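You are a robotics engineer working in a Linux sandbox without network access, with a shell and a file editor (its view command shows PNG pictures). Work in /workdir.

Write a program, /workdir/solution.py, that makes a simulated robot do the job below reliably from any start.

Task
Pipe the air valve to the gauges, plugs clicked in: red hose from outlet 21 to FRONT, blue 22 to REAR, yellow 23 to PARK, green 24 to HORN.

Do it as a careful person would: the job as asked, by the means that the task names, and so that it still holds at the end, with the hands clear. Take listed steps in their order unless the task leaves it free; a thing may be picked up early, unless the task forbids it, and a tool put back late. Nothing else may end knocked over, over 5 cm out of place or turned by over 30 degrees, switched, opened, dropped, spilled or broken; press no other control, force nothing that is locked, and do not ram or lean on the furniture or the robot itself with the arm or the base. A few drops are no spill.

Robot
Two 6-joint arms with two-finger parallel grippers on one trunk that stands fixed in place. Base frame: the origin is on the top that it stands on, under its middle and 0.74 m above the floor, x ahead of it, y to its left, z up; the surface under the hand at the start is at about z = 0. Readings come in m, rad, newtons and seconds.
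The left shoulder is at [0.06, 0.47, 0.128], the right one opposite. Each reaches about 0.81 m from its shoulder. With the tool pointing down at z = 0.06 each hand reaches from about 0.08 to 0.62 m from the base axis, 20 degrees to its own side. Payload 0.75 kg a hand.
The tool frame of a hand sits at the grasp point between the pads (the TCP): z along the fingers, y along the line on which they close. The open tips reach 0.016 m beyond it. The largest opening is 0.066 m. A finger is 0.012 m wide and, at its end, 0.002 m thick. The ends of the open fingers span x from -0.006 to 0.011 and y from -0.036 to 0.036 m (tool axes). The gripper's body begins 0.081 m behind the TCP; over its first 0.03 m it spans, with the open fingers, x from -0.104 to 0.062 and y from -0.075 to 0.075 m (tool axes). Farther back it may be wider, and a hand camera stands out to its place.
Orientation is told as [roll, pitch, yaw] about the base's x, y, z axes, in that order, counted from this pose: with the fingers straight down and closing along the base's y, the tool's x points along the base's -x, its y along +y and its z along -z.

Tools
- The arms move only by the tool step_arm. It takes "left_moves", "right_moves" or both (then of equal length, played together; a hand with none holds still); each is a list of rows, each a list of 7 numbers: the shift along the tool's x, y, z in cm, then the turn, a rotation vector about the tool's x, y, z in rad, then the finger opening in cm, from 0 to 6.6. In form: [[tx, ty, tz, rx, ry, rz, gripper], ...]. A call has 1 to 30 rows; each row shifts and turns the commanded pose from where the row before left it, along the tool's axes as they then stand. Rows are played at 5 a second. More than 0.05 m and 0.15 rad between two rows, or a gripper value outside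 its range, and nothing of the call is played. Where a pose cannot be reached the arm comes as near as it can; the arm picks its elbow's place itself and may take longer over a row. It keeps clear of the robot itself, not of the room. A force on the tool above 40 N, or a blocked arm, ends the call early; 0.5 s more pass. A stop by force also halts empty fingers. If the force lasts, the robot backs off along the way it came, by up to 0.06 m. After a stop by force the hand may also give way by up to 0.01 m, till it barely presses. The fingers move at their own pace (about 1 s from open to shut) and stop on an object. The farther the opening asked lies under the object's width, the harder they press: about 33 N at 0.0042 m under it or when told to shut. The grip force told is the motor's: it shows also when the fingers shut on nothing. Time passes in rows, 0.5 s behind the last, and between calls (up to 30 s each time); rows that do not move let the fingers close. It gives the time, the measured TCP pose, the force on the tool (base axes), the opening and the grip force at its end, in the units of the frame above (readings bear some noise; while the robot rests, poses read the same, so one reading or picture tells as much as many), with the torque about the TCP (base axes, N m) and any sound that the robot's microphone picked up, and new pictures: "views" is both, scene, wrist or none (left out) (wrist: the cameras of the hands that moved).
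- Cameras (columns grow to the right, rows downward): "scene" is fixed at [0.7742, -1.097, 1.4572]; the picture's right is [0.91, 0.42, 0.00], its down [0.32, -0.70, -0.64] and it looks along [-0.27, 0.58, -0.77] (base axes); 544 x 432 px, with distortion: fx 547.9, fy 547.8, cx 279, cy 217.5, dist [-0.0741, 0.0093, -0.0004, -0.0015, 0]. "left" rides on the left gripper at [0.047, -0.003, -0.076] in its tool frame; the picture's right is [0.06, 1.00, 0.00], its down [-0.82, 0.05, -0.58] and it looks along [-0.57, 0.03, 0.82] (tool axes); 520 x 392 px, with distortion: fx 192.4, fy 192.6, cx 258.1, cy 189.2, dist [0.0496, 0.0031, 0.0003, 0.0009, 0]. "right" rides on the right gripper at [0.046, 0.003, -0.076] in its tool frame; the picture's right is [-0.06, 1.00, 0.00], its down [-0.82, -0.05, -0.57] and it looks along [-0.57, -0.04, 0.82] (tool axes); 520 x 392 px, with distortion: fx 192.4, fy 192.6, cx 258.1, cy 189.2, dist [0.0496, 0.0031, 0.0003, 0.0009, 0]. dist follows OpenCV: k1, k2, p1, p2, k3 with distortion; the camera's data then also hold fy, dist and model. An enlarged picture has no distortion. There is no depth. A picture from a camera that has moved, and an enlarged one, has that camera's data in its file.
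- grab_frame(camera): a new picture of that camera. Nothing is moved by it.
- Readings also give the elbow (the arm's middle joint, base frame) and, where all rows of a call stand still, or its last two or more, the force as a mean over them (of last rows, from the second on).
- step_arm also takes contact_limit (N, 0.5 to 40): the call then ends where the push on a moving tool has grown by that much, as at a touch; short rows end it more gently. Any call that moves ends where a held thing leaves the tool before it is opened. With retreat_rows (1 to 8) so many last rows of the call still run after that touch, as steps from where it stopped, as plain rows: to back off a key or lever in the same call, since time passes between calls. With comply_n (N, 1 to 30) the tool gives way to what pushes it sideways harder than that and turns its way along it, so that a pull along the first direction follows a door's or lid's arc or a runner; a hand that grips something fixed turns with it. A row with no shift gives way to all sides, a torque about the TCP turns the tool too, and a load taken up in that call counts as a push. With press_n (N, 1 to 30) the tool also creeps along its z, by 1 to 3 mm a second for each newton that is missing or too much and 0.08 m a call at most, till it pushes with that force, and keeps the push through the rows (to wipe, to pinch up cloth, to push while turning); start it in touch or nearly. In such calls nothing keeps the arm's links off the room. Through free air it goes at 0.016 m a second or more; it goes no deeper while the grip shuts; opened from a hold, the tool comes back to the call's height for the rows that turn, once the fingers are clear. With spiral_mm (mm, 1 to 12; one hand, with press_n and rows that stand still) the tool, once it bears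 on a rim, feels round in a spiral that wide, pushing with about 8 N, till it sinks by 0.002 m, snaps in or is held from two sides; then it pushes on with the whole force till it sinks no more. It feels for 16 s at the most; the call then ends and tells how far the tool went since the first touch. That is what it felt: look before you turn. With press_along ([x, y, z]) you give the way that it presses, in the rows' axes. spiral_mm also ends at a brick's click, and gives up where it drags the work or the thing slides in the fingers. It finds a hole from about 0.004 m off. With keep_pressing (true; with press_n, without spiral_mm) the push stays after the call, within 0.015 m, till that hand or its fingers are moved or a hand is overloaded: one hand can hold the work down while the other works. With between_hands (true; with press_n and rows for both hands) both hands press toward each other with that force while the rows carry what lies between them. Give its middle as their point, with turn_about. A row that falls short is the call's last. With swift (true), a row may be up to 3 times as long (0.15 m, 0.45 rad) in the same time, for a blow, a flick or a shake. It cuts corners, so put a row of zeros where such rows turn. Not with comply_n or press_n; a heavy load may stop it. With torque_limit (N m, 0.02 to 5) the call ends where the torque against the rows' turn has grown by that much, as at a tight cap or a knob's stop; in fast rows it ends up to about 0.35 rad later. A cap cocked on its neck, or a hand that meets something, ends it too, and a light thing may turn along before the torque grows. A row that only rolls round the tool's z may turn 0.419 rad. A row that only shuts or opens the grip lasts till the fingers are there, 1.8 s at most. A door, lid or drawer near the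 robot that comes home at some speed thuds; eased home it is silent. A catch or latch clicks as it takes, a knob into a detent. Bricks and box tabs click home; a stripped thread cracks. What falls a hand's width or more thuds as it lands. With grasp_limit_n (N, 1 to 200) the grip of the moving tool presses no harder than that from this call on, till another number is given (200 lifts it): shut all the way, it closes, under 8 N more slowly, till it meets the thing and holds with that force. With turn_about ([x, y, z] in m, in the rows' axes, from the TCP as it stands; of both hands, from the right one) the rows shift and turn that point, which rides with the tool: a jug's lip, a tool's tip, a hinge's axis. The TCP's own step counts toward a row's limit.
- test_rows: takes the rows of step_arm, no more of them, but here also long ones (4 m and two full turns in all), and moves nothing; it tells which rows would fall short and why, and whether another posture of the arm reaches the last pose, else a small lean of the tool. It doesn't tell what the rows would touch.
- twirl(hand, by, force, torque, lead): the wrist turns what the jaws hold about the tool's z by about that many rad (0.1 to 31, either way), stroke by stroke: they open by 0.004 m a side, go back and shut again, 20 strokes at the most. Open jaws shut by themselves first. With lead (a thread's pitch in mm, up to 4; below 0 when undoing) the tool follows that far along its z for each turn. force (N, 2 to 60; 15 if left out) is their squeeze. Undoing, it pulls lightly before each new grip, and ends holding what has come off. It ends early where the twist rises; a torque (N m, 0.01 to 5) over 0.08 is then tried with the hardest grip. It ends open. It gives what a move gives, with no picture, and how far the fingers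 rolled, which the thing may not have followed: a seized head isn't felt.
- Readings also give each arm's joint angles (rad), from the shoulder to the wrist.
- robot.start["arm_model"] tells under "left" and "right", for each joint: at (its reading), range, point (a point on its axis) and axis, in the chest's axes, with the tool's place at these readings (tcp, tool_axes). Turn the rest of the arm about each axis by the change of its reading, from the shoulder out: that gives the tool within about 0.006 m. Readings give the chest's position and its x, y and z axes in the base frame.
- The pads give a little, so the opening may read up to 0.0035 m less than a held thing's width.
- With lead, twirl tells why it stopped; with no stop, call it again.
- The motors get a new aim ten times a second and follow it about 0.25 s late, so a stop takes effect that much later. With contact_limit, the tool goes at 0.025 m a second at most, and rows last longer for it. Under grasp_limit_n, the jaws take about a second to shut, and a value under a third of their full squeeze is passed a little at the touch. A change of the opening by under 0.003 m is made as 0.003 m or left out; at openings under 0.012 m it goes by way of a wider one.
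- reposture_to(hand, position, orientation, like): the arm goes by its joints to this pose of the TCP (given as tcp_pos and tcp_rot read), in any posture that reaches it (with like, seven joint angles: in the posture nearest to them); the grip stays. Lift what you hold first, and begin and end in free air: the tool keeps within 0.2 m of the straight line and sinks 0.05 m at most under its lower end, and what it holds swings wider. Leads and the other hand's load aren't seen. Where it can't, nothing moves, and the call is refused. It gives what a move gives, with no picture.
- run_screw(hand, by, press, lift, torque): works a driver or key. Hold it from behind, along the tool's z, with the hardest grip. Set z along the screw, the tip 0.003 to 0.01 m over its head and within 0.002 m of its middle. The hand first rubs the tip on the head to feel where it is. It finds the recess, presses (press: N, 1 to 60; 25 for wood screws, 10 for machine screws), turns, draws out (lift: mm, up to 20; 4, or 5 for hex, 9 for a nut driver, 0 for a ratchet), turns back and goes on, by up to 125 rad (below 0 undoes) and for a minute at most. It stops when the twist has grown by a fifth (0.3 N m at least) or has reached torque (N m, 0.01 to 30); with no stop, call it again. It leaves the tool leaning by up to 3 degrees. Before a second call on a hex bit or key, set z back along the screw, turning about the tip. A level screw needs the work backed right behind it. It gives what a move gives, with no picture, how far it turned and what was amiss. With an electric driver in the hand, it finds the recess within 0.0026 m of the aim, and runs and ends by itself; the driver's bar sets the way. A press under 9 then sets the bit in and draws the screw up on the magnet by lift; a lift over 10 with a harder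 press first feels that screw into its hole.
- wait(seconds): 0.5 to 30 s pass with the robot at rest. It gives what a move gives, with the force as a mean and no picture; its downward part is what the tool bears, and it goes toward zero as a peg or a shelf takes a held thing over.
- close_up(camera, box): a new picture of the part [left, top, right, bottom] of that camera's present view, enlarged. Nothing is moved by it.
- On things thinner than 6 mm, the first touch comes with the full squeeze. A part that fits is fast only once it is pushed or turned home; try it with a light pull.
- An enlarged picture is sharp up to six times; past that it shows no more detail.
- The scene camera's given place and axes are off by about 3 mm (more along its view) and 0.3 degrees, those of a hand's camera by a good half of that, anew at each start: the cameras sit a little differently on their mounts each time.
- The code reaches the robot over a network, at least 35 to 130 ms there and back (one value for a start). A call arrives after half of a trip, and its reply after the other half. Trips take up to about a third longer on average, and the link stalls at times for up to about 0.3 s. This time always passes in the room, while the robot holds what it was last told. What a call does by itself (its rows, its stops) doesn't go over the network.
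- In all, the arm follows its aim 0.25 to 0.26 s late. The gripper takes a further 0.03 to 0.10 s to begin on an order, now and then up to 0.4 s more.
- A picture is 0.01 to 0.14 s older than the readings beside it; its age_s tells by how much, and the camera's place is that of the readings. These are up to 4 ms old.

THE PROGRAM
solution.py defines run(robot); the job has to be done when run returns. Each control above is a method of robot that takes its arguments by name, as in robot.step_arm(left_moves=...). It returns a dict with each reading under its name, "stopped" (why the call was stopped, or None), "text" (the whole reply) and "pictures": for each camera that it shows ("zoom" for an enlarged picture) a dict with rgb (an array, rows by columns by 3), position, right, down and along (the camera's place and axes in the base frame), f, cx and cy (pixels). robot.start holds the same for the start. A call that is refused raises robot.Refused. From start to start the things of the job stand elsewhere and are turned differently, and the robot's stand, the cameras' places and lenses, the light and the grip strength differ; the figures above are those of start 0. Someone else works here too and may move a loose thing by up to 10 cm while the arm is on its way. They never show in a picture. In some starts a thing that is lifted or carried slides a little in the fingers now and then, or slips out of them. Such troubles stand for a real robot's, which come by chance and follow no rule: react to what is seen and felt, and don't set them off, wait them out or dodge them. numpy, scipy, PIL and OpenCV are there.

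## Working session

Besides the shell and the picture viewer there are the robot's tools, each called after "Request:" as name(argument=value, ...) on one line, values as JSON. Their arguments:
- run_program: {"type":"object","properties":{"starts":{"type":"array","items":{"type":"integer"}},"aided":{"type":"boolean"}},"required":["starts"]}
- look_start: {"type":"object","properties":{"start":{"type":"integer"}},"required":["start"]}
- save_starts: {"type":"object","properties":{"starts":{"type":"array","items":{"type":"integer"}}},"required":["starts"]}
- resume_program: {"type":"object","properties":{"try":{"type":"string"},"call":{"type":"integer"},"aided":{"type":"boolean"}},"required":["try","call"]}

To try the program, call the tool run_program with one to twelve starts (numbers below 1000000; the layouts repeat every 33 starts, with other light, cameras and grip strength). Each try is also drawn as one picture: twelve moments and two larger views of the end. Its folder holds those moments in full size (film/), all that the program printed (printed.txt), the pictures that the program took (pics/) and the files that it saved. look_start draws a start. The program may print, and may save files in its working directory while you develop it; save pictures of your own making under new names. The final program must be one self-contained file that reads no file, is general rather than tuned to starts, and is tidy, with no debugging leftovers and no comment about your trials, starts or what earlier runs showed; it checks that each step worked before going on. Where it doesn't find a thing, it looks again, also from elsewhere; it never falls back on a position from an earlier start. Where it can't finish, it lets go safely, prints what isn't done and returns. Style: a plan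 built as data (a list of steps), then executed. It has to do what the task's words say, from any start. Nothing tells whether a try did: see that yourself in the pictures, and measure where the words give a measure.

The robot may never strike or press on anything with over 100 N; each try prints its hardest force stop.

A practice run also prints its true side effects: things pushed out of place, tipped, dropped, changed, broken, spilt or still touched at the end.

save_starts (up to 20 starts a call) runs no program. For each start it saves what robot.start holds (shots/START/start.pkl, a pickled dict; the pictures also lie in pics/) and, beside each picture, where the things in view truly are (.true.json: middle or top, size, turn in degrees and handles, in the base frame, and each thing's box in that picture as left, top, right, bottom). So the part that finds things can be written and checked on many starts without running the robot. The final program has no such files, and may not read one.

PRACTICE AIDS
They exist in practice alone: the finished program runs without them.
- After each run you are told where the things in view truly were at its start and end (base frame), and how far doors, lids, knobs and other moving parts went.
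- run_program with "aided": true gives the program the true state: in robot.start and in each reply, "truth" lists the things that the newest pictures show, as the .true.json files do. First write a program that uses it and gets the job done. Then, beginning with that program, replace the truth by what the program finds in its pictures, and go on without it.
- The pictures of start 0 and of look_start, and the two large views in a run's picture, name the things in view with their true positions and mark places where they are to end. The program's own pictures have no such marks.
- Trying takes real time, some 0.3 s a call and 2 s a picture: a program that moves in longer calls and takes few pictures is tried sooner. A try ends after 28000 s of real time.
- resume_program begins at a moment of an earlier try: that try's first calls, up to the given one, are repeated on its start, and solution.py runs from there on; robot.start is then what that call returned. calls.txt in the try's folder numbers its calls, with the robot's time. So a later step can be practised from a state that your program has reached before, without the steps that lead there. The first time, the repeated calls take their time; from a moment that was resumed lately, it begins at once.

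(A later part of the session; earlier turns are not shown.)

```bash
cd /workdir && cat src/3_arms.py src/4_job.py
```

```text
# ---------------------------------------------------------------- arms

SIDES = {"right": -1, "left": 1}
OPEN, GRIP_OPENING = 6.6, 3.0
UPPER_ARM, FOREARM, HAND = np.array([0.0595, 0.0, 0.3]), 0.3, 0.1997
JOINT_RANGE = np.array([[-3.0, -1.77, 0.45, -3.0, 0.1, -3.0], [3.0, 1.18, 3.0, 3.0, 2.17, 3.0]])
JOINT_STIFFNESS = np.array([55.0, 230.0, 220.0, 50.0, 100.0, 20.0])


def tool_axes(heading, lean):
    """Fingers down with the camera toward `heading`, then swung toward the camera's side by `lean`."""
    return about_z(heading) @ np.diag([1.0, -1.0, -1.0]) @ about_y(lean)


def shoulder(side):
    return np.array([0.06, 0.47 * SIDES[side], 0.128])


def forward(side, q):
    upper = about_z(q[0]) @ about_y(q[1])
    fore = upper @ about_y(q[2])
    axes = fore @ about_z(q[3]) @ about_y(q[4]) @ about_z(q[5])
    return pose(shoulder(side) + upper @ UPPER_ARM + FOREARM * fore[:, 2] + HAND * axes[:, 2], axes)


def inverse(side, T):
    """Joint angles for a tool pose; one too far away gives a straight elbow, which is outside JOINT_RANGE."""
    upper, skew = np.linalg.norm(UPPER_ARM), np.arctan2(UPPER_ARM[0], UPPER_ARM[2])
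    wrist = carry(T, [0, 0, -HAND]) - shoulder(side)
    bend = np.arccos(np.clip((wrist @ wrist - upper ** 2 - FOREARM ** 2) / (2 * upper * FOREARM), -1, 1))
    swing = np.arctan2(wrist[1], wrist[0])
    lift = np.arctan2(np.hypot(*wrist[:2]), wrist[2]) - np.arctan2(FOREARM * np.sin(bend), upper + FOREARM * np.cos(bend))
    M = (about_z(swing) @ about_y(lift + bend)).T @ T[:3, :3]
    return np.array([swing, lift - skew, bend + skew, np.arctan2(M[1, 2], M[0, 2]),
                     np.arccos(np.clip(M[2, 2], -1, 1)), np.arctan2(M[2, 1], -M[2, 0])])


def reaches(side, *poses):
    joints = np.array([inverse(side, T) for T in poses])
    return bool(np.all((joints > JOINT_RANGE[0]) & (joints < JOINT_RANGE[1])))


def loaded(side, T, point, force):
    """The pose to command so that the soft joints leave the tool at T while its `point` pushes with `force`."""
    q = inverse(side, T)
    lever = np.array([carry(forward(side, q + d), point) - carry(T, point) for d in 1e-5 * np.eye(6)]) / 1e-5
    return forward(side, q + lever @ force / JOINT_STIFFNESS)


def leg(side, A, B, count):
    """Poses after A up to B: the fingertips go straight, the wrist turns as its joints would."""
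    a, b = inverse(side, A), inverse(side, B)
    return [pose(A[:3, 3] + share * (B[:3, 3] - A[:3, 3]), forward(side, a + share * (b - a))[:3, :3])
            for share in np.arange(1, count + 1) / count]


def rows_needed(side, A, B, step):
    poses = [A] + leg(side, A, B, 10)
    distance, angle = 10 * np.max([apart(*pair) for pair in zip(poses, poses[1:])], axis=0)
    joint = np.abs(inverse(side, A) - inverse(side, B)).max()
    return int(np.ceil(max(distance / step, angle / 0.12, joint / 0.16, 1)))


def swirl(T, radius):
    """A level spiral that closes in on T. It shakes the joints out of their friction."""
    count = 3 + round(radius / (0.55 * MM))
    return [pose(about_z(i * np.pi / 3.5) @ [radius * (1 - i / (count - 1)), 0, 0]) @ T for i in range(count)]


class Arm:
    """`at` is the measured tool pose and `aim` the commanded one.

    `held` is the plug's pose in the tool's frame, `route` the waypoints from where that plug was taken,
    `port` the pose of the port that it is going into and `heading` the side that the hand comes from.
    """

    def __init__(self, robot, side):
        self.robot, self.side = robot, side
        self.read(robot.start)
        self.aim, self.opening = self.at, OPEN
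        self.lens = robot.start["pictures"][side]
        self.mount = inv(self.at) @ camera_pose(self.lens)
        self.held, self.route, self.port, self.heading = None, [], None, None

    def read(self, reply):
        axes = Rotation.from_euler("xyz", reply[f"{self.side}_tcp_rot"]).as_matrix() @ np.diag([-1, 1, -1])
        self.at = pose(reply[f"{self.side}_tcp_pos"], axes)
        self.width, self.force = reply[f"{self.side}_width"], np.array(reply[f"{self.side}_wrist_force"])

    def rows(self, poses):
        steps = [inv(A) @ B for A, B in zip([self.aim] + poses, poses)]
        self.aim = poses[-1]
        return [[float(v) for v in (*100 * step[:3, 3], *turn_of(step[:3, :3]), self.opening)] for step in steps]

    def look(self, point=None, span=None):
        """A picture `span` metres wide around the point, or the whole view."""
        size = np.array(self.lens["rgb"].shape[1::-1])
        corner, zoom = np.zeros(2), 1.0
        if point is not None:
            ray = carry(inv(self.at @ self.mount), point)
            ray[2] = max(ray[2], 0.02)
            zoom = np.clip(size[0] * ray[2] / (span * self.lens["f"]), 1, 5.5)
            centre = ray[:2] / ray[2] * self.lens["f"] + [self.lens["cx"], self.lens["cy"]]
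            corner = np.clip(centre - size / zoom / 2, 0, size - size / zoom)
        box = [int(v) for v in (*corner, *(corner + size / zoom))]
        view = View(self.robot.close_up(camera=self.side, box=box)["pictures"]["zoom"])
        self.at = view.camera @ inv(self.mount)
        return view

    def tip(self):
        """Where the plug's tip is in the port's frame."""
        return carry(inv(self.port) @ self.at @ self.held, PLUG_TIP)

    def lifted(self, height):
        """The tool's pose raised by this much, or as far as the arm reaches."""
        poses = (pose(share * height * UP) @ self.at for share in np.linspace(1, 0, 7))
        return next((T for T in poses if reaches(self.side, T)), self.at)

    def gazing(self, point, axes, distance):
        """The tool pose with these axes from which the camera sees the point just ahead of the fingers."""
        return placed(axes, carry(self.mount, distance * unit(np.array([0, -0.52, 1]))), point)


# ---------------------------------------------------------------- grasps

HULL = np.array([(x, y, z) for z, half_x, half_y in ((0.014, 0.006, 0.018), (-0.010, 0.012, 0.028), (-0.040, 0.018, 0.040),
                                                    (-0.081, 0.030, 0.060), (-0.110, 0.030, 0.060))
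                 for x in (-half_x, 0, half_x) for y in np.linspace(-half_y, half_y, 5)]
                + [(x, y, -0.085) for x in (0.062, -0.070, -0.104) for y in (-0.022, 0.022)])


def grip_on_plug(lean):
    """The tool's pose in the frame of a plug whose y points to the side the hand comes from."""
    axes = np.array([[0, 1, 0], [0, 0, 1], [1, 0, 0]]) @ tool_axes(0, lean)
    return pose(PLUG_MIDDLE + [0, 0.008, -0.015 * np.sin(lean)], axes)


def raised(grasp, lean, height):
    return grasp @ pose(about_y(-lean) @ [0, 0, -height])


def clear(tool, rig, seated):
    """Whether the gripper keeps off the table, the rig and the seated plugs."""
    x, y, z = carry(inv(rig) @ tool, HULL).T
    plugs = [(p.x - 0.012, p.x + 0.012, p.y - 0.012, p.y + 0.012, 0.05) for p in map(PORTS.get, seated)]
    margin = 0.005
    return z.min() > -RIG_HEIGHT - 0.012 and not any(
        np.any((x > x0 - margin) & (x < x1 + margin) & (y > y0 - margin) & (y < y1 + margin) & (z < top - 0.012))
        for x0, x1, y0, y1, top in BLOCKS + plugs)


def find_grasp(arm, plug, lean, rig, seated):
    """The tool pose on the plug, from as near straight above as arm and rig allow; None if there is none."""
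    axis = plug[:3, 2]
    most = 180 if abs(axis[2]) > 0.6 else 20
    for roll in sorted(np.arange(-most, most + 1, 10), key=abs):
        grasp = pose(plug[:3, 3], axes_along(axis) @ about_z(roll * DEG)) @ grip_on_plug(lean)
        way = [raised(grasp, lean, height) for height in (0, 0.03, 0.06)]
        if reaches(arm.side, *way) and all(clear(T, rig, seated) for T in way):
            return grasp
    return None


def lying(rig, x, y, side):
    """A plug that lies on the board with its middle at this place of the rig's frame, the nose outward."""
    axes = axes_along(np.array([0, SIDES[side], 0.0]))
    return rig @ placed(axes, PLUG_MIDDLE, np.array([x, y, BOARD_HEIGHT + 0.0075 - RIG_HEIGHT]))


def nose_down(arm, rig, tip, heading):
    """The tool pose that holds its plug upright with the tip at this place of the rig's frame."""
    axes = tool_axes(heading, GRIP_LEAN - np.pi / 2)
    swing = np.cross(axes @ arm.held[:3, 2], -UP)
    axes = turn(unit(swing + 1e-12) * np.arcsin(np.linalg.norm(swing))) @ axes
    return rig @ placed(axes, carry(arm.held, PLUG_TIP), np.asarray(tip, float))


def stand_off(name, heading, height=0.06, back=0.04):
    return mouth(name) + about_z(heading) @ [back, 0, height]


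def heading_at(arm, rig, name):
    """The port's heading, turned toward the arm's own side as far as its reach demands."""
    for heading in PORTS[name].heading + SIDES[arm.side] * np.arange(0, 31, 3) * DEG:
        if reaches(arm.side, *(nose_down(arm, rig, tip, heading) for tip in (mouth(name), stand_off(name, heading)))):
            return heading
    raise Trouble(f"port {name} is out of reach as the plug is held")


def bend(arm, rig, down):
    """Waypoints from the tool pose `down` on a lying plug to an upright plug in front of the rig."""
    outward = SIDES[arm.side]
    start = pose(0.03 * UP - 0.005 * outward * rig[:3, 1]) @ down
    upright = nose_down(arm, rig, (0.13, 0.13 * outward, 0.07), outward * np.pi / 2)
    tail = carry(arm.held, PLUG_TAIL)
    shift = carry(upright, tail) - carry(start, tail)
    return [down, start] + [placed(T[:3, :3], tail, carry(start, tail) + shift * [s ** 1.6, s ** 1.6, s])
                            for T, s in zip(leg(arm.side, start, upright, 9), np.arange(1, 10) / 9)]


# ---------------------------------------------------------------- the job

MISHAPS = 8
BODY_PUSHES = ((14, 4), (17, 3), (20, 2.5), (23, 2), (26, 1.5))  # newtons, and degrees of rocking
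SHOULDER_PUSHES = ((18, 3), (22, 3), (26, 3), (30, 3), (34, 3))
LOOKOUTS = [  # x and outward y in the rig's frame, and the camera's distance
    (0.167, 0.255, 0.30), (0.19, 0.10, 0.32), (0.24, 0.36, 0.32), (0.0, 0.30, 0.40), (-0.02, 0.10, 0.44)]


class Job:
    def __init__(self, robot):
        self.robot = robot
        self.arms = {side: Arm(robot, side) for side in SIDES}
        self.rig, self.plugs, self.seated, self.clicked = None, {}, set(), set()
        self.surveyed = self.snapped = False

    def arm_of(self, name):
        return self.arms[PORTS[name].side]

    # ---- moving

    def play(self, paths):
        """Plays equally long lists of tool poses, one for each arm that moves."""
        for first in range(0, len(next(iter(paths.values()))), 30):
            reply = self.robot.step_arm(**{f"{arm.side}_moves": arm.rows(path[first:first + 30])
                                           for arm, path in paths.items()})
            self.snapped |= "snap" in reply["text"]
            for arm in self.arms.values():
                arm.read(reply)
                if arm in paths and (reply["stopped"] or f"{arm.side} hand out of reach" in reply["text"]):
                    arm.aim = arm.at
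            for arm in self.arms.values():
                if arm.held is not None and arm.width < 0.007:
                    arm.held = None
                    raise Trouble(f"the plug slipped out of the {arm.side} hand")
            if reply["stopped"]:
                raise Trouble(f"a move was stopped: {reply['stopped']}")

    def move(self, routes, step=0.03):
        """Takes each arm through its waypoints, in step with the other."""
        paths = {arm: [arm.aim] for arm in routes}
        for goals in zip(*routes.values()):
            count = max(rows_needed(arm.side, paths[arm][-1], goal, step) for arm, goal in zip(routes, goals))
            for arm, goal in zip(routes, goals):
                paths[arm] += leg(arm.side, paths[arm][-1], goal, count)
        self.play({arm: path[1:] for arm, path in paths.items()})

    def settle(self, arm, goal, tolerance):
        """Brings the tool closer to the goal than the joints' friction lets a plain move."""
        for _ in range(4):
            self.play({arm: leg(arm.side, arm.aim, goal, rows_needed(arm.side, arm.aim, goal, 0.01)) + swirl(goal, 0.006)})
            arm.aim = arm.at
            distance, angle = apart(arm.at, goal)
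            if distance < tolerance and angle < 1 * DEG:
                break

    def set_fingers(self, arm, opening):
        arm.opening = opening
        self.play({arm: [arm.aim] * 3})

    def lookout(self, arm, x, y, distance):
        """A place on the board, and the tool pose that looks down on it."""
        place = carry(lying(self.rig, x, y * SIDES[arm.side], arm.side), PLUG_MIDDLE)
        axes = self.rig[:3, :3] @ tool_axes(SIDES[arm.side] * np.pi / 2, -12 * DEG)
        return place, arm.gazing(place, axes, distance)

    def home(self, arm):
        return self.lookout(arm, *LOOKOUTS[0])[1]

    # ---- looking

    def survey(self):
        """Finds the rig from high above; then each hand takes a closer look at its own ports."""
        for x, y, heading in ((0.27, 0.12, 180), (0.27, 0.22, 150), (0.35, 0.12, 180), (0.20, 0.18, 130)):
            self.move({arm: [pose((x, y * SIDES[arm.side], 0.33), tool_axes(heading * DEG * SIDES[arm.side], 5 * DEG))]
                       for arm in self.arms.values()})
            match, rough = max((arm.look().manifold() for arm in self.arms.values()), key=lambda found: found[0])
            if match > 0.3 and self.survey_closely(rough):
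                return
        raise Trouble("the rig is not found")

    def overlook(self, rough):
        """Each hand looks down on its own ports, from above any hoses. Gives its view, the rig's pose and the match."""
        distance = 0.39 if self.seated else 0.22
        self.move({arm: [arm.gazing(carry(rough, middle_of(side)), tool_axes(SIDES[side] * 120 * DEG, -15 * DEG), distance)]
                   for side, arm in self.arms.items()})
        views = {side: arm.look(carry(rough, middle_of(side)), 0.34) for side, arm in self.arms.items()}
        return {side: (view, *view.rig(self.seated, rough, middle_of(side), 0.06)) for side, view in views.items()}

    def survey_closely(self, rough):
        seen = {}
        for side, (_, rig, match) in self.overlook(rough).items():
            if match < 0.18:
                return False
            # The rig stands level: what tilt it seems to have is the hand's own.
            hand = self.arms[side].at[:3, 3]
            seen[side] = hand + turn(np.cross(rig[:3, 2], UP)) @ (carry(rig, middle_of(side)) - hand)
        axes = about_z(bearing(seen["left"] - seen["right"]) - bearing(middle_of("left") - middle_of("right")))
        self.rig = placed(axes, sum(map(middle_of, SIDES)) / 2, np.r_[sum(seen.values())[:2] / 2, RIG_HEIGHT])
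        self.surveyed = True
        return True

    def inspect(self):
        """Looks over the finished work: a port that shows its open mouth has lost its plug."""
        looks = self.overlook(self.rig)
        self.move({arm: [self.home(arm)] for arm in self.arms.values()})
        for colour, names in HOSES.items():
            for name in names:
                view, rig, _ = looks[PORTS[name].side]
                port = rig @ pose(mouth(name))
                if view.match(port_edges, port) > 0.6 and view.shows(port, colour, 5, 35) < 0.2:
                    self.seated.discard(name)
                    self.clicked.discard(name)
        if len(self.seated) < len(PORTS):
            raise Trouble("a plug has come out")

    def spot(self, arm, colour, near, known):
        """The loose plug of that colour closest to a place, apart from those known; None if there is none in view."""
        taken = [carry(self.rig, mouth(name)) for name in PORTS if colour == "yellow" or name in self.seated]
        taken += [carry(plug, PLUG_MIDDLE) for plug in known]
        places = [place for place in arm.look(near, 0.42).lumps(colour)
                  if all(np.linalg.norm((place - other)[:2]) > 0.025 for other in taken)]
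        places.sort(key=lambda place: np.linalg.norm(place - near))
        plugs = (arm.look(place, 0.11).plug_near(place, colour) for place in places[:5])
        return next((plug for plug in plugs if plug is not None), None)

    def find(self, colour, names):
        """Finds a plug of the hose for each of these ports, first in front of the rig, then all around it."""
        found = []
        for lookout in LOOKOUTS:
            looks = {arm: self.lookout(arm, *lookout) for arm in self.arms.values()}
            self.move({arm: [T] for arm, (_, T) in looks.items()})
            for arm, (place, _) in looks.items():
                plug = self.spot(arm, colour, place, found)
                found += [] if plug is None else [plug]
                if len(found) == len(names):
                    found.sort(key=lambda plug: (inv(self.rig) @ plug)[1, 3])
                    self.plugs = dict(zip(names, found))
                    return
        raise Trouble(f"a {colour} plug is not found")

    def sight_held(self, arm):
        """Measures how the plug sits between the fingers."""
        plug = arm.at @ arm.held
        for span, reach, turns, depths in ((0.12, 0.015, spins((0, -10, 10, -20, 20), z=ROLLS), (1, 0.95, 1.05)),
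                                           (0.075, 0.002, spins((0, -4, 4), z=(0, -5, 5)), (1, 0.98, 1.02))):
            view = arm.look(carry(plug, PLUG_MIDDLE + 0.005 * UP), span)
            plug, match = view.locate(plug_edges, plug, PLUG_MIDDLE, reach, turns, depths, 0.2)
        if match < 0.35:
            raise Trouble(f"the plug is not seen in the {arm.side} hand")
        arm.held = inv(arm.at) @ pose(plug[:3, 3], axes_along(plug[:3, 2], -arm.at[:3, 2]))

    def sight_port(self, arm, name, reach):
        """Measures the port from where the hand is. Tells whether it was seen."""
        view = arm.look(arm.port[:3, 3], 0.12 + 4 * reach)
        view.blank_out(arm.at @ arm.held)
        rig, _ = view.rig(self.seated, arm.port @ pose(-mouth(name)), mouth(name), reach)
        arm.port = rig @ pose(mouth(name))
        return view.match(port_edges, arm.port) > 0.4

    # ---- taking and bringing

    def grasp_on(self, arm, plug, lean):
        grasp = find_grasp(arm, plug, lean, self.rig, self.seated)
        if grasp is None:
            raise Trouble(f"the {arm.side} hand cannot grip the plug where it lies")
        return grasp

    def take(self, colour, name, lean=GRIP_LEAN):
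        """Grips the plug with the fingertips down on the board, so that it sits deep between them."""
        arm, plug = self.arm_of(name), self.plugs[name]
        for height, reach in ((0.06, 0.035), (0.025, 0.015)):
            self.move({arm: [raised(self.grasp_on(arm, plug, lean), lean, height)]})
            arm.opening = GRIP_OPENING
            view = arm.look(carry(plug, PLUG_MIDDLE), 0.10 + height)
            plug, match = view.locate(plug_edges, plug, PLUG_MIDDLE, reach, spins(y=(0, -6, 6), z=ROLLS),
                                      (1, 0.9, 1.1), 0.15, colour)
            if match < PLUG_MATCH or view.shows(plug, colour, -23, -11) < 0.5:
                raise Trouble(f"the {colour} plug is no longer where it was")
        grasp = self.grasp_on(arm, plug, lean)
        self.settle(arm, raised(grasp, lean, 0.022), 0.002)
        self.move({arm: [raised(grasp, lean, -0.011)]}, step=0.003)
        self.set_fingers(arm, 0)
        if not 0.0115 < arm.width < 0.0185:
            raise Trouble(f"the {arm.side} hand missed the {colour} plug")
        arm.held, arm.route = inv(grip_on_plug(lean)), [arm.at]
        self.sight_held(arm)
        error = inv(arm.held)[:3, 3] - grip_on_plug(lean)[:3, 3]
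        if error[1] > 0.0035 or abs(error[2]) > 0.008:
            raise Trouble(f"the {arm.side} hand has a poor grip on the {colour} plug")

    def handy(self, arm, plug, spare=0.006, lean=GRIP_LEAN):
        shifts = spare * np.array([[1, -SIDES[arm.side], 0], [-1, 0, 0]])
        return all(find_grasp(arm, pose(shift) @ plug, lean, self.rig, self.seated) is not None for shift in shifts)

    def make_room(self, colour, name):
        """Lays a plug down afresh, if it lies where its hand cannot take it as the port needs."""
        arm, plug = self.arm_of(name), self.plugs[name]
        if self.handy(arm, plug):
            return
        x, y, _ = carry(inv(self.rig) @ plug, PLUG_MIDDLE)
        outward = SIDES[arm.side]
        places = (lying(self.rig, np.clip(x, 0.115, 0.23), outward * far, arm.side)
                  for far in np.arange(np.clip(outward * y, 0.20, 0.30), 0.40, 0.01))
        place = next((place for place in places if self.handy(arm, place, 0.015)), None)
        lean = next((lean for lean in np.array([15, 0, -15, -30]) * DEG if self.handy(arm, plug, lean=lean)), None)
        if place is None or lean is None:
            raise Trouble(f"the {colour} plug is out of reach")
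        self.take(colour, name, lean)
        down = place @ inv(arm.held)
        down[2, 3] = arm.at[2, 3]
        self.move({arm: [arm.lifted(0.03), pose(0.03 * UP) @ down]}, step=0.015)
        self.put_down(arm, down)
        self.find(colour, list(self.plugs))

    def put_down(self, arm, down):
        self.move({arm: [pose(-0.006 * UP) @ down]}, step=0.004)
        arm.held, arm.route = None, []
        self.set_fingers(arm, GRIP_OPENING)
        self.move({arm: [arm.lifted(0.06)]})
        arm.opening = OPEN

    def bring(self, names):
        """Bends the hose into an arch in front of the rig and carries it over the other hoses to its ports."""
        for name in names:
            arm = self.arm_of(name)
            heading = heading_at(arm, self.rig, name)
            if arm.side == "right":
                over = [((0.12, -0.13, 0.23), -np.pi / 2), (stand_off(name, heading, 0.23), heading)]
            else:
                over = [((0.11, 0.13, 0.17), 80 * DEG), ((0.08, min(PORTS[name].y + 0.05, 0.18), 0.17), 75 * DEG)]
            over.append((stand_off(name, heading), heading))
            arm.route = bend(arm, self.rig, arm.at) + [nose_down(arm, self.rig, *waypoint) for waypoint in over]
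        self.move({arm: arm.route[1:] for arm in map(self.arm_of, names)}, step=0.025)

    def lay_back(self):
        """After a mishap: takes the hands back the way they came and lays down what they hold."""
        busy = [arm for arm in self.arms.values() if arm.route]
        for arm in busy:
            if arm.held is not None and len(self.seated) % 2 and len(arm.route) > 1:
                near = lying(self.rig, 0.125, 0.12 * SIDES[arm.side], arm.side)
                arm.route[:-3] = bend(arm, self.rig, near @ inv(arm.held))
        if busy and all(len(arm.route) > 1 for arm in busy):
            passed = max(1, min(np.argmin([apart(arm.at, T)[0] for T in arm.route]) for arm in busy))
            self.move({arm: [pose(max(0, arm.route[passed][2, 3] - arm.at[2, 3]) * UP) @ arm.aim]
                       + arm.route[passed:0:-1] for arm in busy}, step=0.025)
        for arm in self.arms.values():
            if arm.held is not None:
                self.put_down(arm, arm.route[0])
            else:
                self.set_fingers(arm, max(arm.opening, GRIP_OPENING))
                self.move({arm: [arm.lifted(np.clip(0.2 - arm.at[2, 3], 0, 0.06))]})
                arm.opening, arm.route = OPEN, []
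        if self.rig is not None:
            self.move({arm: [self.home(arm)] for arm in self.arms.values()})

    # ---- plugging in

    def over_port(self, arm, height, back=0.0):
        return nose_down(arm, arm.port, about_z(arm.heading) @ [back, 0, height], arm.heading)

    def bearing_on(self, arm, force, tilt=(0, 0, 0)):
        """The pose to command for the plug to push on the port with this force, tilted about its tip."""
        goal = nose_down(arm, arm.port @ pose(min(arm.tip()[2], 0) * UP, turn(tilt)), (0, 0, 0), arm.heading)
        return loaded(arm.side, goal, carry(arm.held, PLUG_TIP), -force * arm.port[:3, 2])

    def feel(self, arm, force, radius):
        """Slides the nose round on the port in a spiral."""
        aim = self.bearing_on(arm, force)
        self.play({arm: leg(arm.side, arm.aim, aim, max(3, rows_needed(arm.side, arm.aim, aim, 0.01))) + swirl(aim, radius)})

    def rock(self, arm, force, angle):
        """Rocks the plug a little about its tip while pushing, which walks it in without jamming."""
        path = []
        for row in range(19):
            fade = min(1, (18 - row) / 5)
            tilt = about_z(row * np.pi / 6) @ [angle * DEG * min(fade, (row + 1) / 2), 0, 0]
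            shake = about_z(-row * np.pi / 3.5) @ [0.003 * fade, 0, 0]
            path.append(pose(shake) @ self.bearing_on(arm, force, tilt))
        self.play({arm: leg(arm.side, arm.aim, path[0], rows_needed(arm.side, arm.aim, path[0], 0.01)) + path[1:]})

    def approach(self, arm, name):
        """Finds the port, from another place if need be, and brings the nose just above it."""
        self.sight_held(arm)
        arm.heading = heading_at(arm, self.rig, name)
        for height, back in ((0.06, 0.04), (0.055, 0.06), (0.08, 0.06), (0.04, 0.05)):
            arm.port = self.rig @ pose(mouth(name))
            self.move({arm: [self.over_port(arm, height, back)]}, step=0.015)
            if self.sight_port(arm, name, 0.035):
                self.move({arm: [self.over_port(arm, 0.018)]}, step=0.015)
                if self.sight_port(arm, name, 0.012):
                    self.settle(arm, self.over_port(arm, 0.007), 0.002)
                    self.sight_held(arm)
                    if self.sight_port(arm, name, 0.004):
                        return
        self.surveyed = False
        raise Trouble(f"port {name} is not seen")

    def enter(self, name):
        """Feels the plug's nose into the port's mouth."""
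        arm = self.arm_of(name)
        for _ in range(4):
            self.approach(arm, name)
            seen = arm.port
            for radius, force in ((0.008, 8), (0.010, 11), (0.012, 14)):
                arm.port = seen
                self.feel(arm, 5, radius)
                if np.linalg.norm(arm.tip()[:2]) > 0.007:
                    break
                arm.port = seen @ pose([*arm.tip()[:2], 0])
                self.rock(arm, force, 4)
                if arm.tip()[2] < -0.0055:
                    self.sight_held(arm)
                    arm.port = seen @ pose([*carry(inv(seen) @ arm.at @ arm.held, PLUG_TIP)[:2], 0])
                    return
            self.feel(arm, -4, 0.004)
            self.move({arm: [self.over_port(arm, 0.025)]}, step=0.004)
        raise Trouble(f"the plug does not go into port {name}")

    def push(self, arm, pushes):
        """Pushes harder and harder till the plug clicks or slides in the fingers, then tries it with a light pull."""
        for force, angle in pushes:
            self.rock(arm, force, angle)
            if self.snapped or arm.tip()[2] < -0.018:
                break
        depth = arm.tip()[2]
        self.feel(arm, -4 if self.snapped else 0, 0.003)
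        return self.snapped and arm.tip()[2] < depth + 0.003

    def grip_ferrule(self, arm):
        """Shifts the grip up to the ferrule, where the fingers bear on the plug's shoulder and cannot slide."""
        self.set_fingers(arm, 2.6)
        self.sight_held(arm)
        plug = arm.at @ arm.held
        self.settle(arm, plug @ pose(-0.018 * UP) @ grip_on_plug(GRIP_LEAN), 0.0015)
        arm.held = inv(arm.at) @ plug
        self.set_fingers(arm, 0)

    def click(self, name):
        arm, self.snapped = self.arm_of(name), False
        clicked = self.push(arm, BODY_PUSHES)
        if not clicked:
            self.grip_ferrule(arm)
            clicked = self.push(arm, SHOULDER_PUSHES)
        self.seated.add(name)
        if clicked:
            self.clicked.add(name)

    def let_go(self, name):
        arm = self.arm_of(name)
        self.move({arm: [arm.at]}, step=0.008)
        back = [pose(arm.port[:3, :3] @ about_z(arm.heading) @ [0.04, 0, height]) @ arm.at for height in (0.012, 0.072)]
        if arm.side == "right":
            back.append(nose_down(arm, self.rig, stand_off(name, arm.heading, 0.22), arm.heading))
        arm.held, arm.route = None, []
        self.set_fingers(arm, 2.6)
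        self.move({arm: back + [self.home(arm)]})
        arm.opening = OPEN


# ---------------------------------------------------------------- the plan

def plan(job):
    """The steps that are left, as (action, arguments...)."""
    steps = [] if job.surveyed else [("survey",)]
    for colour, ports in HOSES.items():
        names = [name for name in ports if name not in job.seated]
        if names:
            steps += [("find", colour, names)]
            steps += [("make_room", colour, name) for name in names]
            steps += [("take", colour, name) for name in names]
            steps += [("bring", names)]
            steps += [(action, name) for name in names for action in ("enter", "click", "let_go")]
    return steps + [("inspect",)]


def run(robot):
    job = Job(robot)
    steps, mishaps = plan(job), 0
    while steps:
        action, *arguments = steps.pop(0)
        try:
            getattr(job, action)(*arguments)
        except (Trouble, robot.Refused):
            mishaps += 1
            steps = [("lay_back",)] + (plan(job) if mishaps < MISHAPS else [])
            if mishaps > MISHAPS + 1:
                break
    for colour, names in HOSES.items():
        for name in names:
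            if name not in job.clicked:
                print(f"Not done: the {colour} hose is not clicked into {name}.")
```

```bash
cd /workdir && cat dev/harness.py && cat build.sh && cat dev/resume.py && cat dev/x6.py && cat dev/showlog.py && cat dev/tr.sh && cat dev/h1.py && ls && ls dev
```

```text
# ================= trial harness (not part of the final program)
import pickle as _pk, time as _time, traceback as _tb
np.set_printoptions(precision=1, suppress=True, linewidth=200)
_LOG, _TXT, _S = [], [], dict(t=0, step='', calls=0)
def _p(*a): _TXT.append(f"{_S['t']:.0f} " + ' '.join(map(str, a)))
def _wrap(cls, name, after=None, before=None):
    f = getattr(cls, name)
    def g(*a, **k):
        if before: before(*a, **k)
        r = f(*a, **k)
        if after: after(r, *a, **k)
        return r
    setattr(cls, name, g)
_STATE = {}
_KEYS = ('aim', 'opening', 'mount', 'route', 'held', 'port', 'heading')
def _snap():
    job = _S.get('job')
    if job is not None:
        _STATE[_S['calls']] = dict(arms={a.side: {k: __import__('copy').copy(getattr(a, k)) for k in _KEYS} for a in job.arms.values()}, seated=set(job.seated), plugs=dict(job.plugs), rig=job.rig, step=_S['step'], port=_S.get('port'))
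def _restore(robot):
    job = Job(robot); st = _S['resume']; _S['job'] = job
    for side, d in st['arms'].items():
        for k, v in d.items():
            if v is not None or k != 'aim': setattr(job.arms[side], k, v)
    job.seated = set(st['seated']); job.plugs = dict(st['plugs']); job.rig = st['rig']; job.surveyed = True
    return job
class _Robot:
    def __init__(s, r):
        s.r, s.start, s.Refused = r, dict(r.start), r.Refused
        if _S.get('resume'): s.start['pictures'] = _S['resume']['pictures']
    def close_up(s, **k):
        r = s.r.close_up(**k); p = r['pictures']['zoom']; _S['truth'] = r.get('truth')
        _LOG.append(dict(cam=k['camera'], pic=dict(p, rgb=cv2.imencode('.jpg', p['rgb'][..., ::-1], [1, 97])[1]), tag=_S['step'], fits=[], t=_S['t']))
        _S['calls'] += 1
        return r
    def step_arm(s, **k):
        r = s.r.step_arm(**k); _S['t'] = r['time_s']; _S['calls'] += 1; _snap()
        ex = [l for l in r['text'].split('\n') if not l.startswith(('left_', 'right_', 'chest', 'time_s', 'left joints', 'right joints', 'stopped in', 'stops so far'))]
        if ex or (r['stopped'] and 'as was asked' not in r['stopped']): _p('  !! call', _S['calls'], (r['stopped'] or '')[:150], ex)
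        return r
def _loc(r, v, model, guess, pivot, reach, *a, **k):
    T, q = r; kind = 'plug' if model is plug_edges else 'rig'
    if q > 0: _LOG[-1]['fits'].append((kind, T, q, v.outline(model, T)[1], guess, np.array(pivot), reach))
    _p(f'    pic {len(_LOG)-1} {kind} q {q:.2f} d', (carry(T, pivot) - carry(guess, pivot)) * 1000, 'rot', np.degrees(turn_of(T[:3, :3] @ guess[:3, :3].T)))
_wrap(View, 'locate', _loc)
def _true(arm):
    P = [t for t in _S.get('truth') or [] if t['name'].endswith('plug')]
    if not P: return []
    t = min(P, key=lambda t: np.linalg.norm(t['centre'] - carry(arm.at @ arm.held, [0, 0, -0.0107])))
    return ['TRUE z', t['centre'][2], 'tilt', t.get('tilt')]
def _sp(ok, job, arm, name, *a):
    if not ok: return _p('  sight', name, 'FAILED')
    _p(f'  sight {name} tip', arm.tip() * 1000, 'axis', np.degrees((inv(arm.port) @ arm.at @ arm.held)[:2, 2]))
_wrap(Job, 'sight_port', _sp)
_wrap(Job, 'sight_held', lambda r, job, arm: _p('  held', arm.held[:3, 3] * 1000, np.degrees(np.arctan2(*arm.held[[0, 2], 2])).round(1), 'off', (inv(arm.held)[:3, 3] - grip_on_plug(GRIP_LEAN)[:3, 3]) * 1000, 'w', arm.width, *_true(arm)))
_wrap(Job, 'find', lambda r, job, c, names: _p('  found', {n: ((inv(job.rig) @ p)[:3, 3] * 1000, (inv(job.rig) @ p)[:3, 2]) for n, p in job.plugs.items()}))
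_wrap(View, 'match', lambda r, v, model, T: _p(f'    port match {r:.2f}') if model is port_edges else None)
for _n in ('feel', 'rock'):
    _wrap(Job, _n, lambda r, job, arm, f, *a, _n=_n: _p(f'  {_n} {f}', *a, 'tip', arm.tip() * 1000, 'F', arm.force, 'w', arm.width, 'call', _S['calls']))
_wrap(Job, 'settle', lambda r, job, arm, goal, tol: _p('  settled', (arm.at[:3, 3] - goal[:3, 3]) * 1000, round(np.degrees(apart(arm.at, goal)[1]), 1)))
_wrap(Job, 'take', lambda r, job, c, name, *a: (lambda arm: _p(f'  gripped {arm.side} z', arm.at[2, 3].round(4), 'F', arm.force))(job.arm_of(name)))
_wrap(Job, 'grip_ferrule', lambda r, job, arm: _p('  FERRULE w', arm.width))
def _mv(r, job, routes, *a, **k):
    for arm, route in routes.items():
        bad = [i for i, T in enumerate(route) if not reaches(arm.side, T)]
        _p(f'    moved {arm.side}', (arm.at[:3, 3] - route[-1][:3, 3]) * 1000, *(['UNREACH', bad, inverse(arm.side, route[bad[0]]).round(2).tolist()] if bad else []))
_wrap(Job, 'move', _mv)
def _step(name):
    def before(job, *a):
        _S['step'] = name + ' ' + ' '.join(map(str, a)); _S['job'] = job; _snap(); _p('STEP', _S['step'], 'call', _S['calls'])
    return before
for _n in ('survey', 'find', 'make_room', 'take', 'bring', 'enter', 'click', 'let_go', 'lay_back', 'inspect'):
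    if hasattr(Job, _n): _wrap(Job, _n, before=_step(_n))
_ti = Trouble.__init__
def _trouble(self, *a):
    _ti(self, *a); _p('TROUBLE', *a); print(f"{_S['t']:.0f}s [{_S['step']}]", *a)
Trouble.__init__ = _trouble
_run = run
def run(robot):
    R = _Robot(robot); t0 = _time.time()
    try: _run(R)
    except Exception as e:
        _p(_tb.format_exc()); print('EXC', repr(e)[:200])
    finally:
        job = _S.get('job')
        if job is not None:
            print('seated', len(job.seated), 'real', round(_time.time() - t0))
            if job.rig is not None:
                sc = R.start['pictures']['scene']; c = carry(inv(camera_pose(sc)), job.rig[:3, 3] + [0.04, 0, 0.06]); c = c[:2] / c[2] * sc['f'] + [sc['cx'], sc['cy']]
                x, y = np.clip(c - [90, 71], 0, [544 - 180, 432 - 143]); _S['step'] = 'end'
                R.close_up(camera='scene', box=[int(x), int(y), int(x) + 180, int(y) + 143])
        _pk.dump(_LOG, open('log.pkl', 'wb')); _STATE['pictures'] = {c: {k: (np.zeros(v.shape[:2] + (0,), np.uint8) if k == 'rgb' else v) for k, v in p.items()} for c, p in R.start['pictures'].items()}; _pk.dump(_STATE, open('state.pkl', 'wb')); open('trace.txt', 'w').write('\n'.join(_TXT))
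#!/bin/sh
cd /workdir; cat src/1_head.py src/2_vision.py src/3_arms.py src/4_job.py > core.py
if [ "$1" = final ]; then cp core.py solution.py; else cat core.py dev/harness.py $1 > solution.py; fi
python -c "import ast;ast.parse(open('/workdir/solution.py').read())"
# usage: resume.py RUN CALL [script.py]  -> builds solution.py for resume_program
import sys,pickle,glob,base64,subprocess
run,call=sys.argv[1],int(sys.argv[2])
S=pickle.load(open(glob.glob(f'/workdir/runs/{run}*')[0]+'/state.pkl','rb'))
st=dict(S[max(k for k in S if k!='pictures' and k<=call)],pictures=S['pictures'])
print(st['step'],st['seated'])
body=open(sys.argv[3]).read() if len(sys.argv)>3 else ''
open('/tmp/extra.py','w').write(f"import base64\n_S['resume']=_pk.loads(base64.b64decode({base64.b64encode(pickle.dumps(st))!r}))\n_S['calls']={call}\n"+body)
subprocess.run(['/workdir/build.sh','/tmp/extra.py'])
def _tr(R,tag,word='blue hose plug'):
    r=R.r.wait(seconds=0.5); _S['calls']+=1
    r=R.r.grab_frame(camera='scene'); _S['calls']+=1
    _p('TRUTH',tag,[(t['centre'],t.get('tilt')) for t in r.get('truth',[]) if t['name']==word])
def _run(R):
    job=_restore(R);arm=job.arms['right'];arm.port=_S['resume']['port'];arm.heading=heading_at(arm,job.rig,'22')
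    job.sight_held(arm);arm.port=arm.port@pose([*arm.tip()[:2],0]);_tr(R,'start')
    for f,a in ((8,4),(11,4),(14,4),(17,3),(20,2.5),(23,2),(26,1.5)):
        job.rock(arm,f,a);_tr(R,f)
        if job.snapped or arm.tip()[2]<-.018 or f==17: break
    job.feel(arm,0,.003);_tr(R,'unloaded')
    job.grip_ferrule(arm);_tr(R,'regripped');arm.look(carry(arm.at@arm.held,PLUG_MIDDLE),.12)
    for f,a in ((18, 3), (22, 3), (26, 3), (30, 2), (34, 2)):
        job.rock(arm,f,a);_tr(R,f);arm.look(carry(arm.at@arm.held,PLUG_MIDDLE),.12)
        if job.snapped: break
    job.feel(arm,-4,.003);_tr(R,'pulled');job.seated.add('22');job.let_go('22')
import sys,pickle,glob; sys.path.insert(0,'/workdir/dev')
from mont import *
def load(run):
    L=pickle.load(open(glob.glob(f'/workdir/runs/{run}*')[0]+'/log.pkl','rb'))
    for l in L:
        if l['pic']['rgb'].ndim<3: l['pic']['rgb']=np.ascontiguousarray(cv2.imdecode(l['pic']['rgb'],1)[...,::-1])
    return L
def render(l,label,fit=True):
    im=np.ascontiguousarray(l['pic']['rgb'][...,::-1])
    for n,f in enumerate(l.get("fits",[])[-1:]):
        if fit:
            for p in f[3]: cv2.circle(im,tuple(int(x*16) for x in p),9,(0,255,0) if f[0]=='plug' else (255,255,0),-1,cv2.LINE_AA,4)
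        cv2.putText(im,f'{f[0]} {f[2]:.2f}',(3+110*n,385),0,0.6,(0,255,255),2)
    cv2.putText(im,f"{label} {l['cam'][0]} {l['tag']}",(3,16),0,0.55,(255,0,255),2)
    return im
if __name__=='__main__':
    # usage: showlog.py cols scale RUN:idx RUN:idx ...
    ims=[]
    for a in sys.argv[3:]:
        run,idx=a.split(':');L=load(run);idx=range(len(L)) if idx=='all' else eval(idx)
        for i in ([idx] if isinstance(idx,int) else idx):
            if i<len(L): ims.append(render(L[i],f'{run[-3:]}/{i%len(L)}'))
    montage(ims,int(sys.argv[1]),'/workdir/view/a.png',float(sys.argv[2]))
#!/bin/sh
# tr.sh RUN t0 t1 [grep -v pattern]
awk -v a=$2 -v b=$3 '$1+0>=a && $1+0<=b' /workdir/runs/$1*/trace.txt | grep -v "${4:-zzzz}" | cut -c1-190
import sys,pickle,json,time; sys.path.insert(0,'/workdir/dev')
exec(''.join(open(f'/workdir/src/{n}.py').read() for n in ('1_head','2_vision','3_arms','4_job')))
np.set_printoptions(precision=2,suppress=True,linewidth=180)
def truth(s):
    T=json.load(open(f'/workdir/shots/{s}/pics/000_scene.true.json'))['things']
    r=[x for x in T if x['name'].endswith('rig')][0]
    return pose([*r['centre'][:2],0.059],about_z(np.radians(r['yaw']-90))),T
def undist(p):
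    K=np.array([[p['f'],0,p['cx']],[0,p['fy'],p['cy']],[0,0,1]]);K2=K.copy();K2[1,1]=p['f']
    return dict(p,rgb=cv2.undistort(p['rgb'],K,np.array(p['dist']),None,K2))
if __name__=='__main__':
    for name,port in PORTS.items():
        for h,out in ((0,0),(0.06,0.05),(0.24,0.05)):
            Q=[]
            for s in range(33):
                W,_=truth(s);R=W[:3,:3]@tool_axes(port.heading,GRIP_LEAN-np.pi/2)
                p=carry(W,mouth(name)+about_z(port.heading)@[out,0,h-0.012])
                Q.append(inverse(port.side,placed(R,np.array([0.026,0,0.031]),p)))
            print(name,h,np.min(Q,0),np.max(Q,0))
    for s in range(33):
        st=pickle.load(open(f'/workdir/shots/{s}/start.pkl','rb'));W,_=truth(s);o=[]
        for side in SIDES:
            t=time.time();v=View(undist(st['pictures'][side]));M=v.manifold()
            o.append(None if M is None else np.r_[(carry(M,[.03,.1,0])-carry(W,[.03,.1,0]))[:2]*1000,np.degrees(turn_of((M@inv(W))[:3,:3])[2])].round())
        print(s,o,round(time.time()-t,2),end=' | ' if s%2==0 else '\n')
build.sh
core.py
dev
pics
runs
shots
solution.py
src
start0
view
a1.py
ba.py
ba2.py
base.py
c1.py
c2.py
c3.py
c4.py
c5.py
c6.py
c7.py
coarse.py
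dims.py
draw.py
e1.py
e2.py
e3.py
e4.py
e5.py
e6.py
e7.py
e8.py
h1.py
harness.py
kin.py
mk019.py
mont.py
motion.py
resume.py
seats.py
showlog.py
t1.py
t2.py
t3.py
t4.py
tr.sh
vis.py
x1.py
x2.py
x3.py
x4.py
x5.py
x6.py
```

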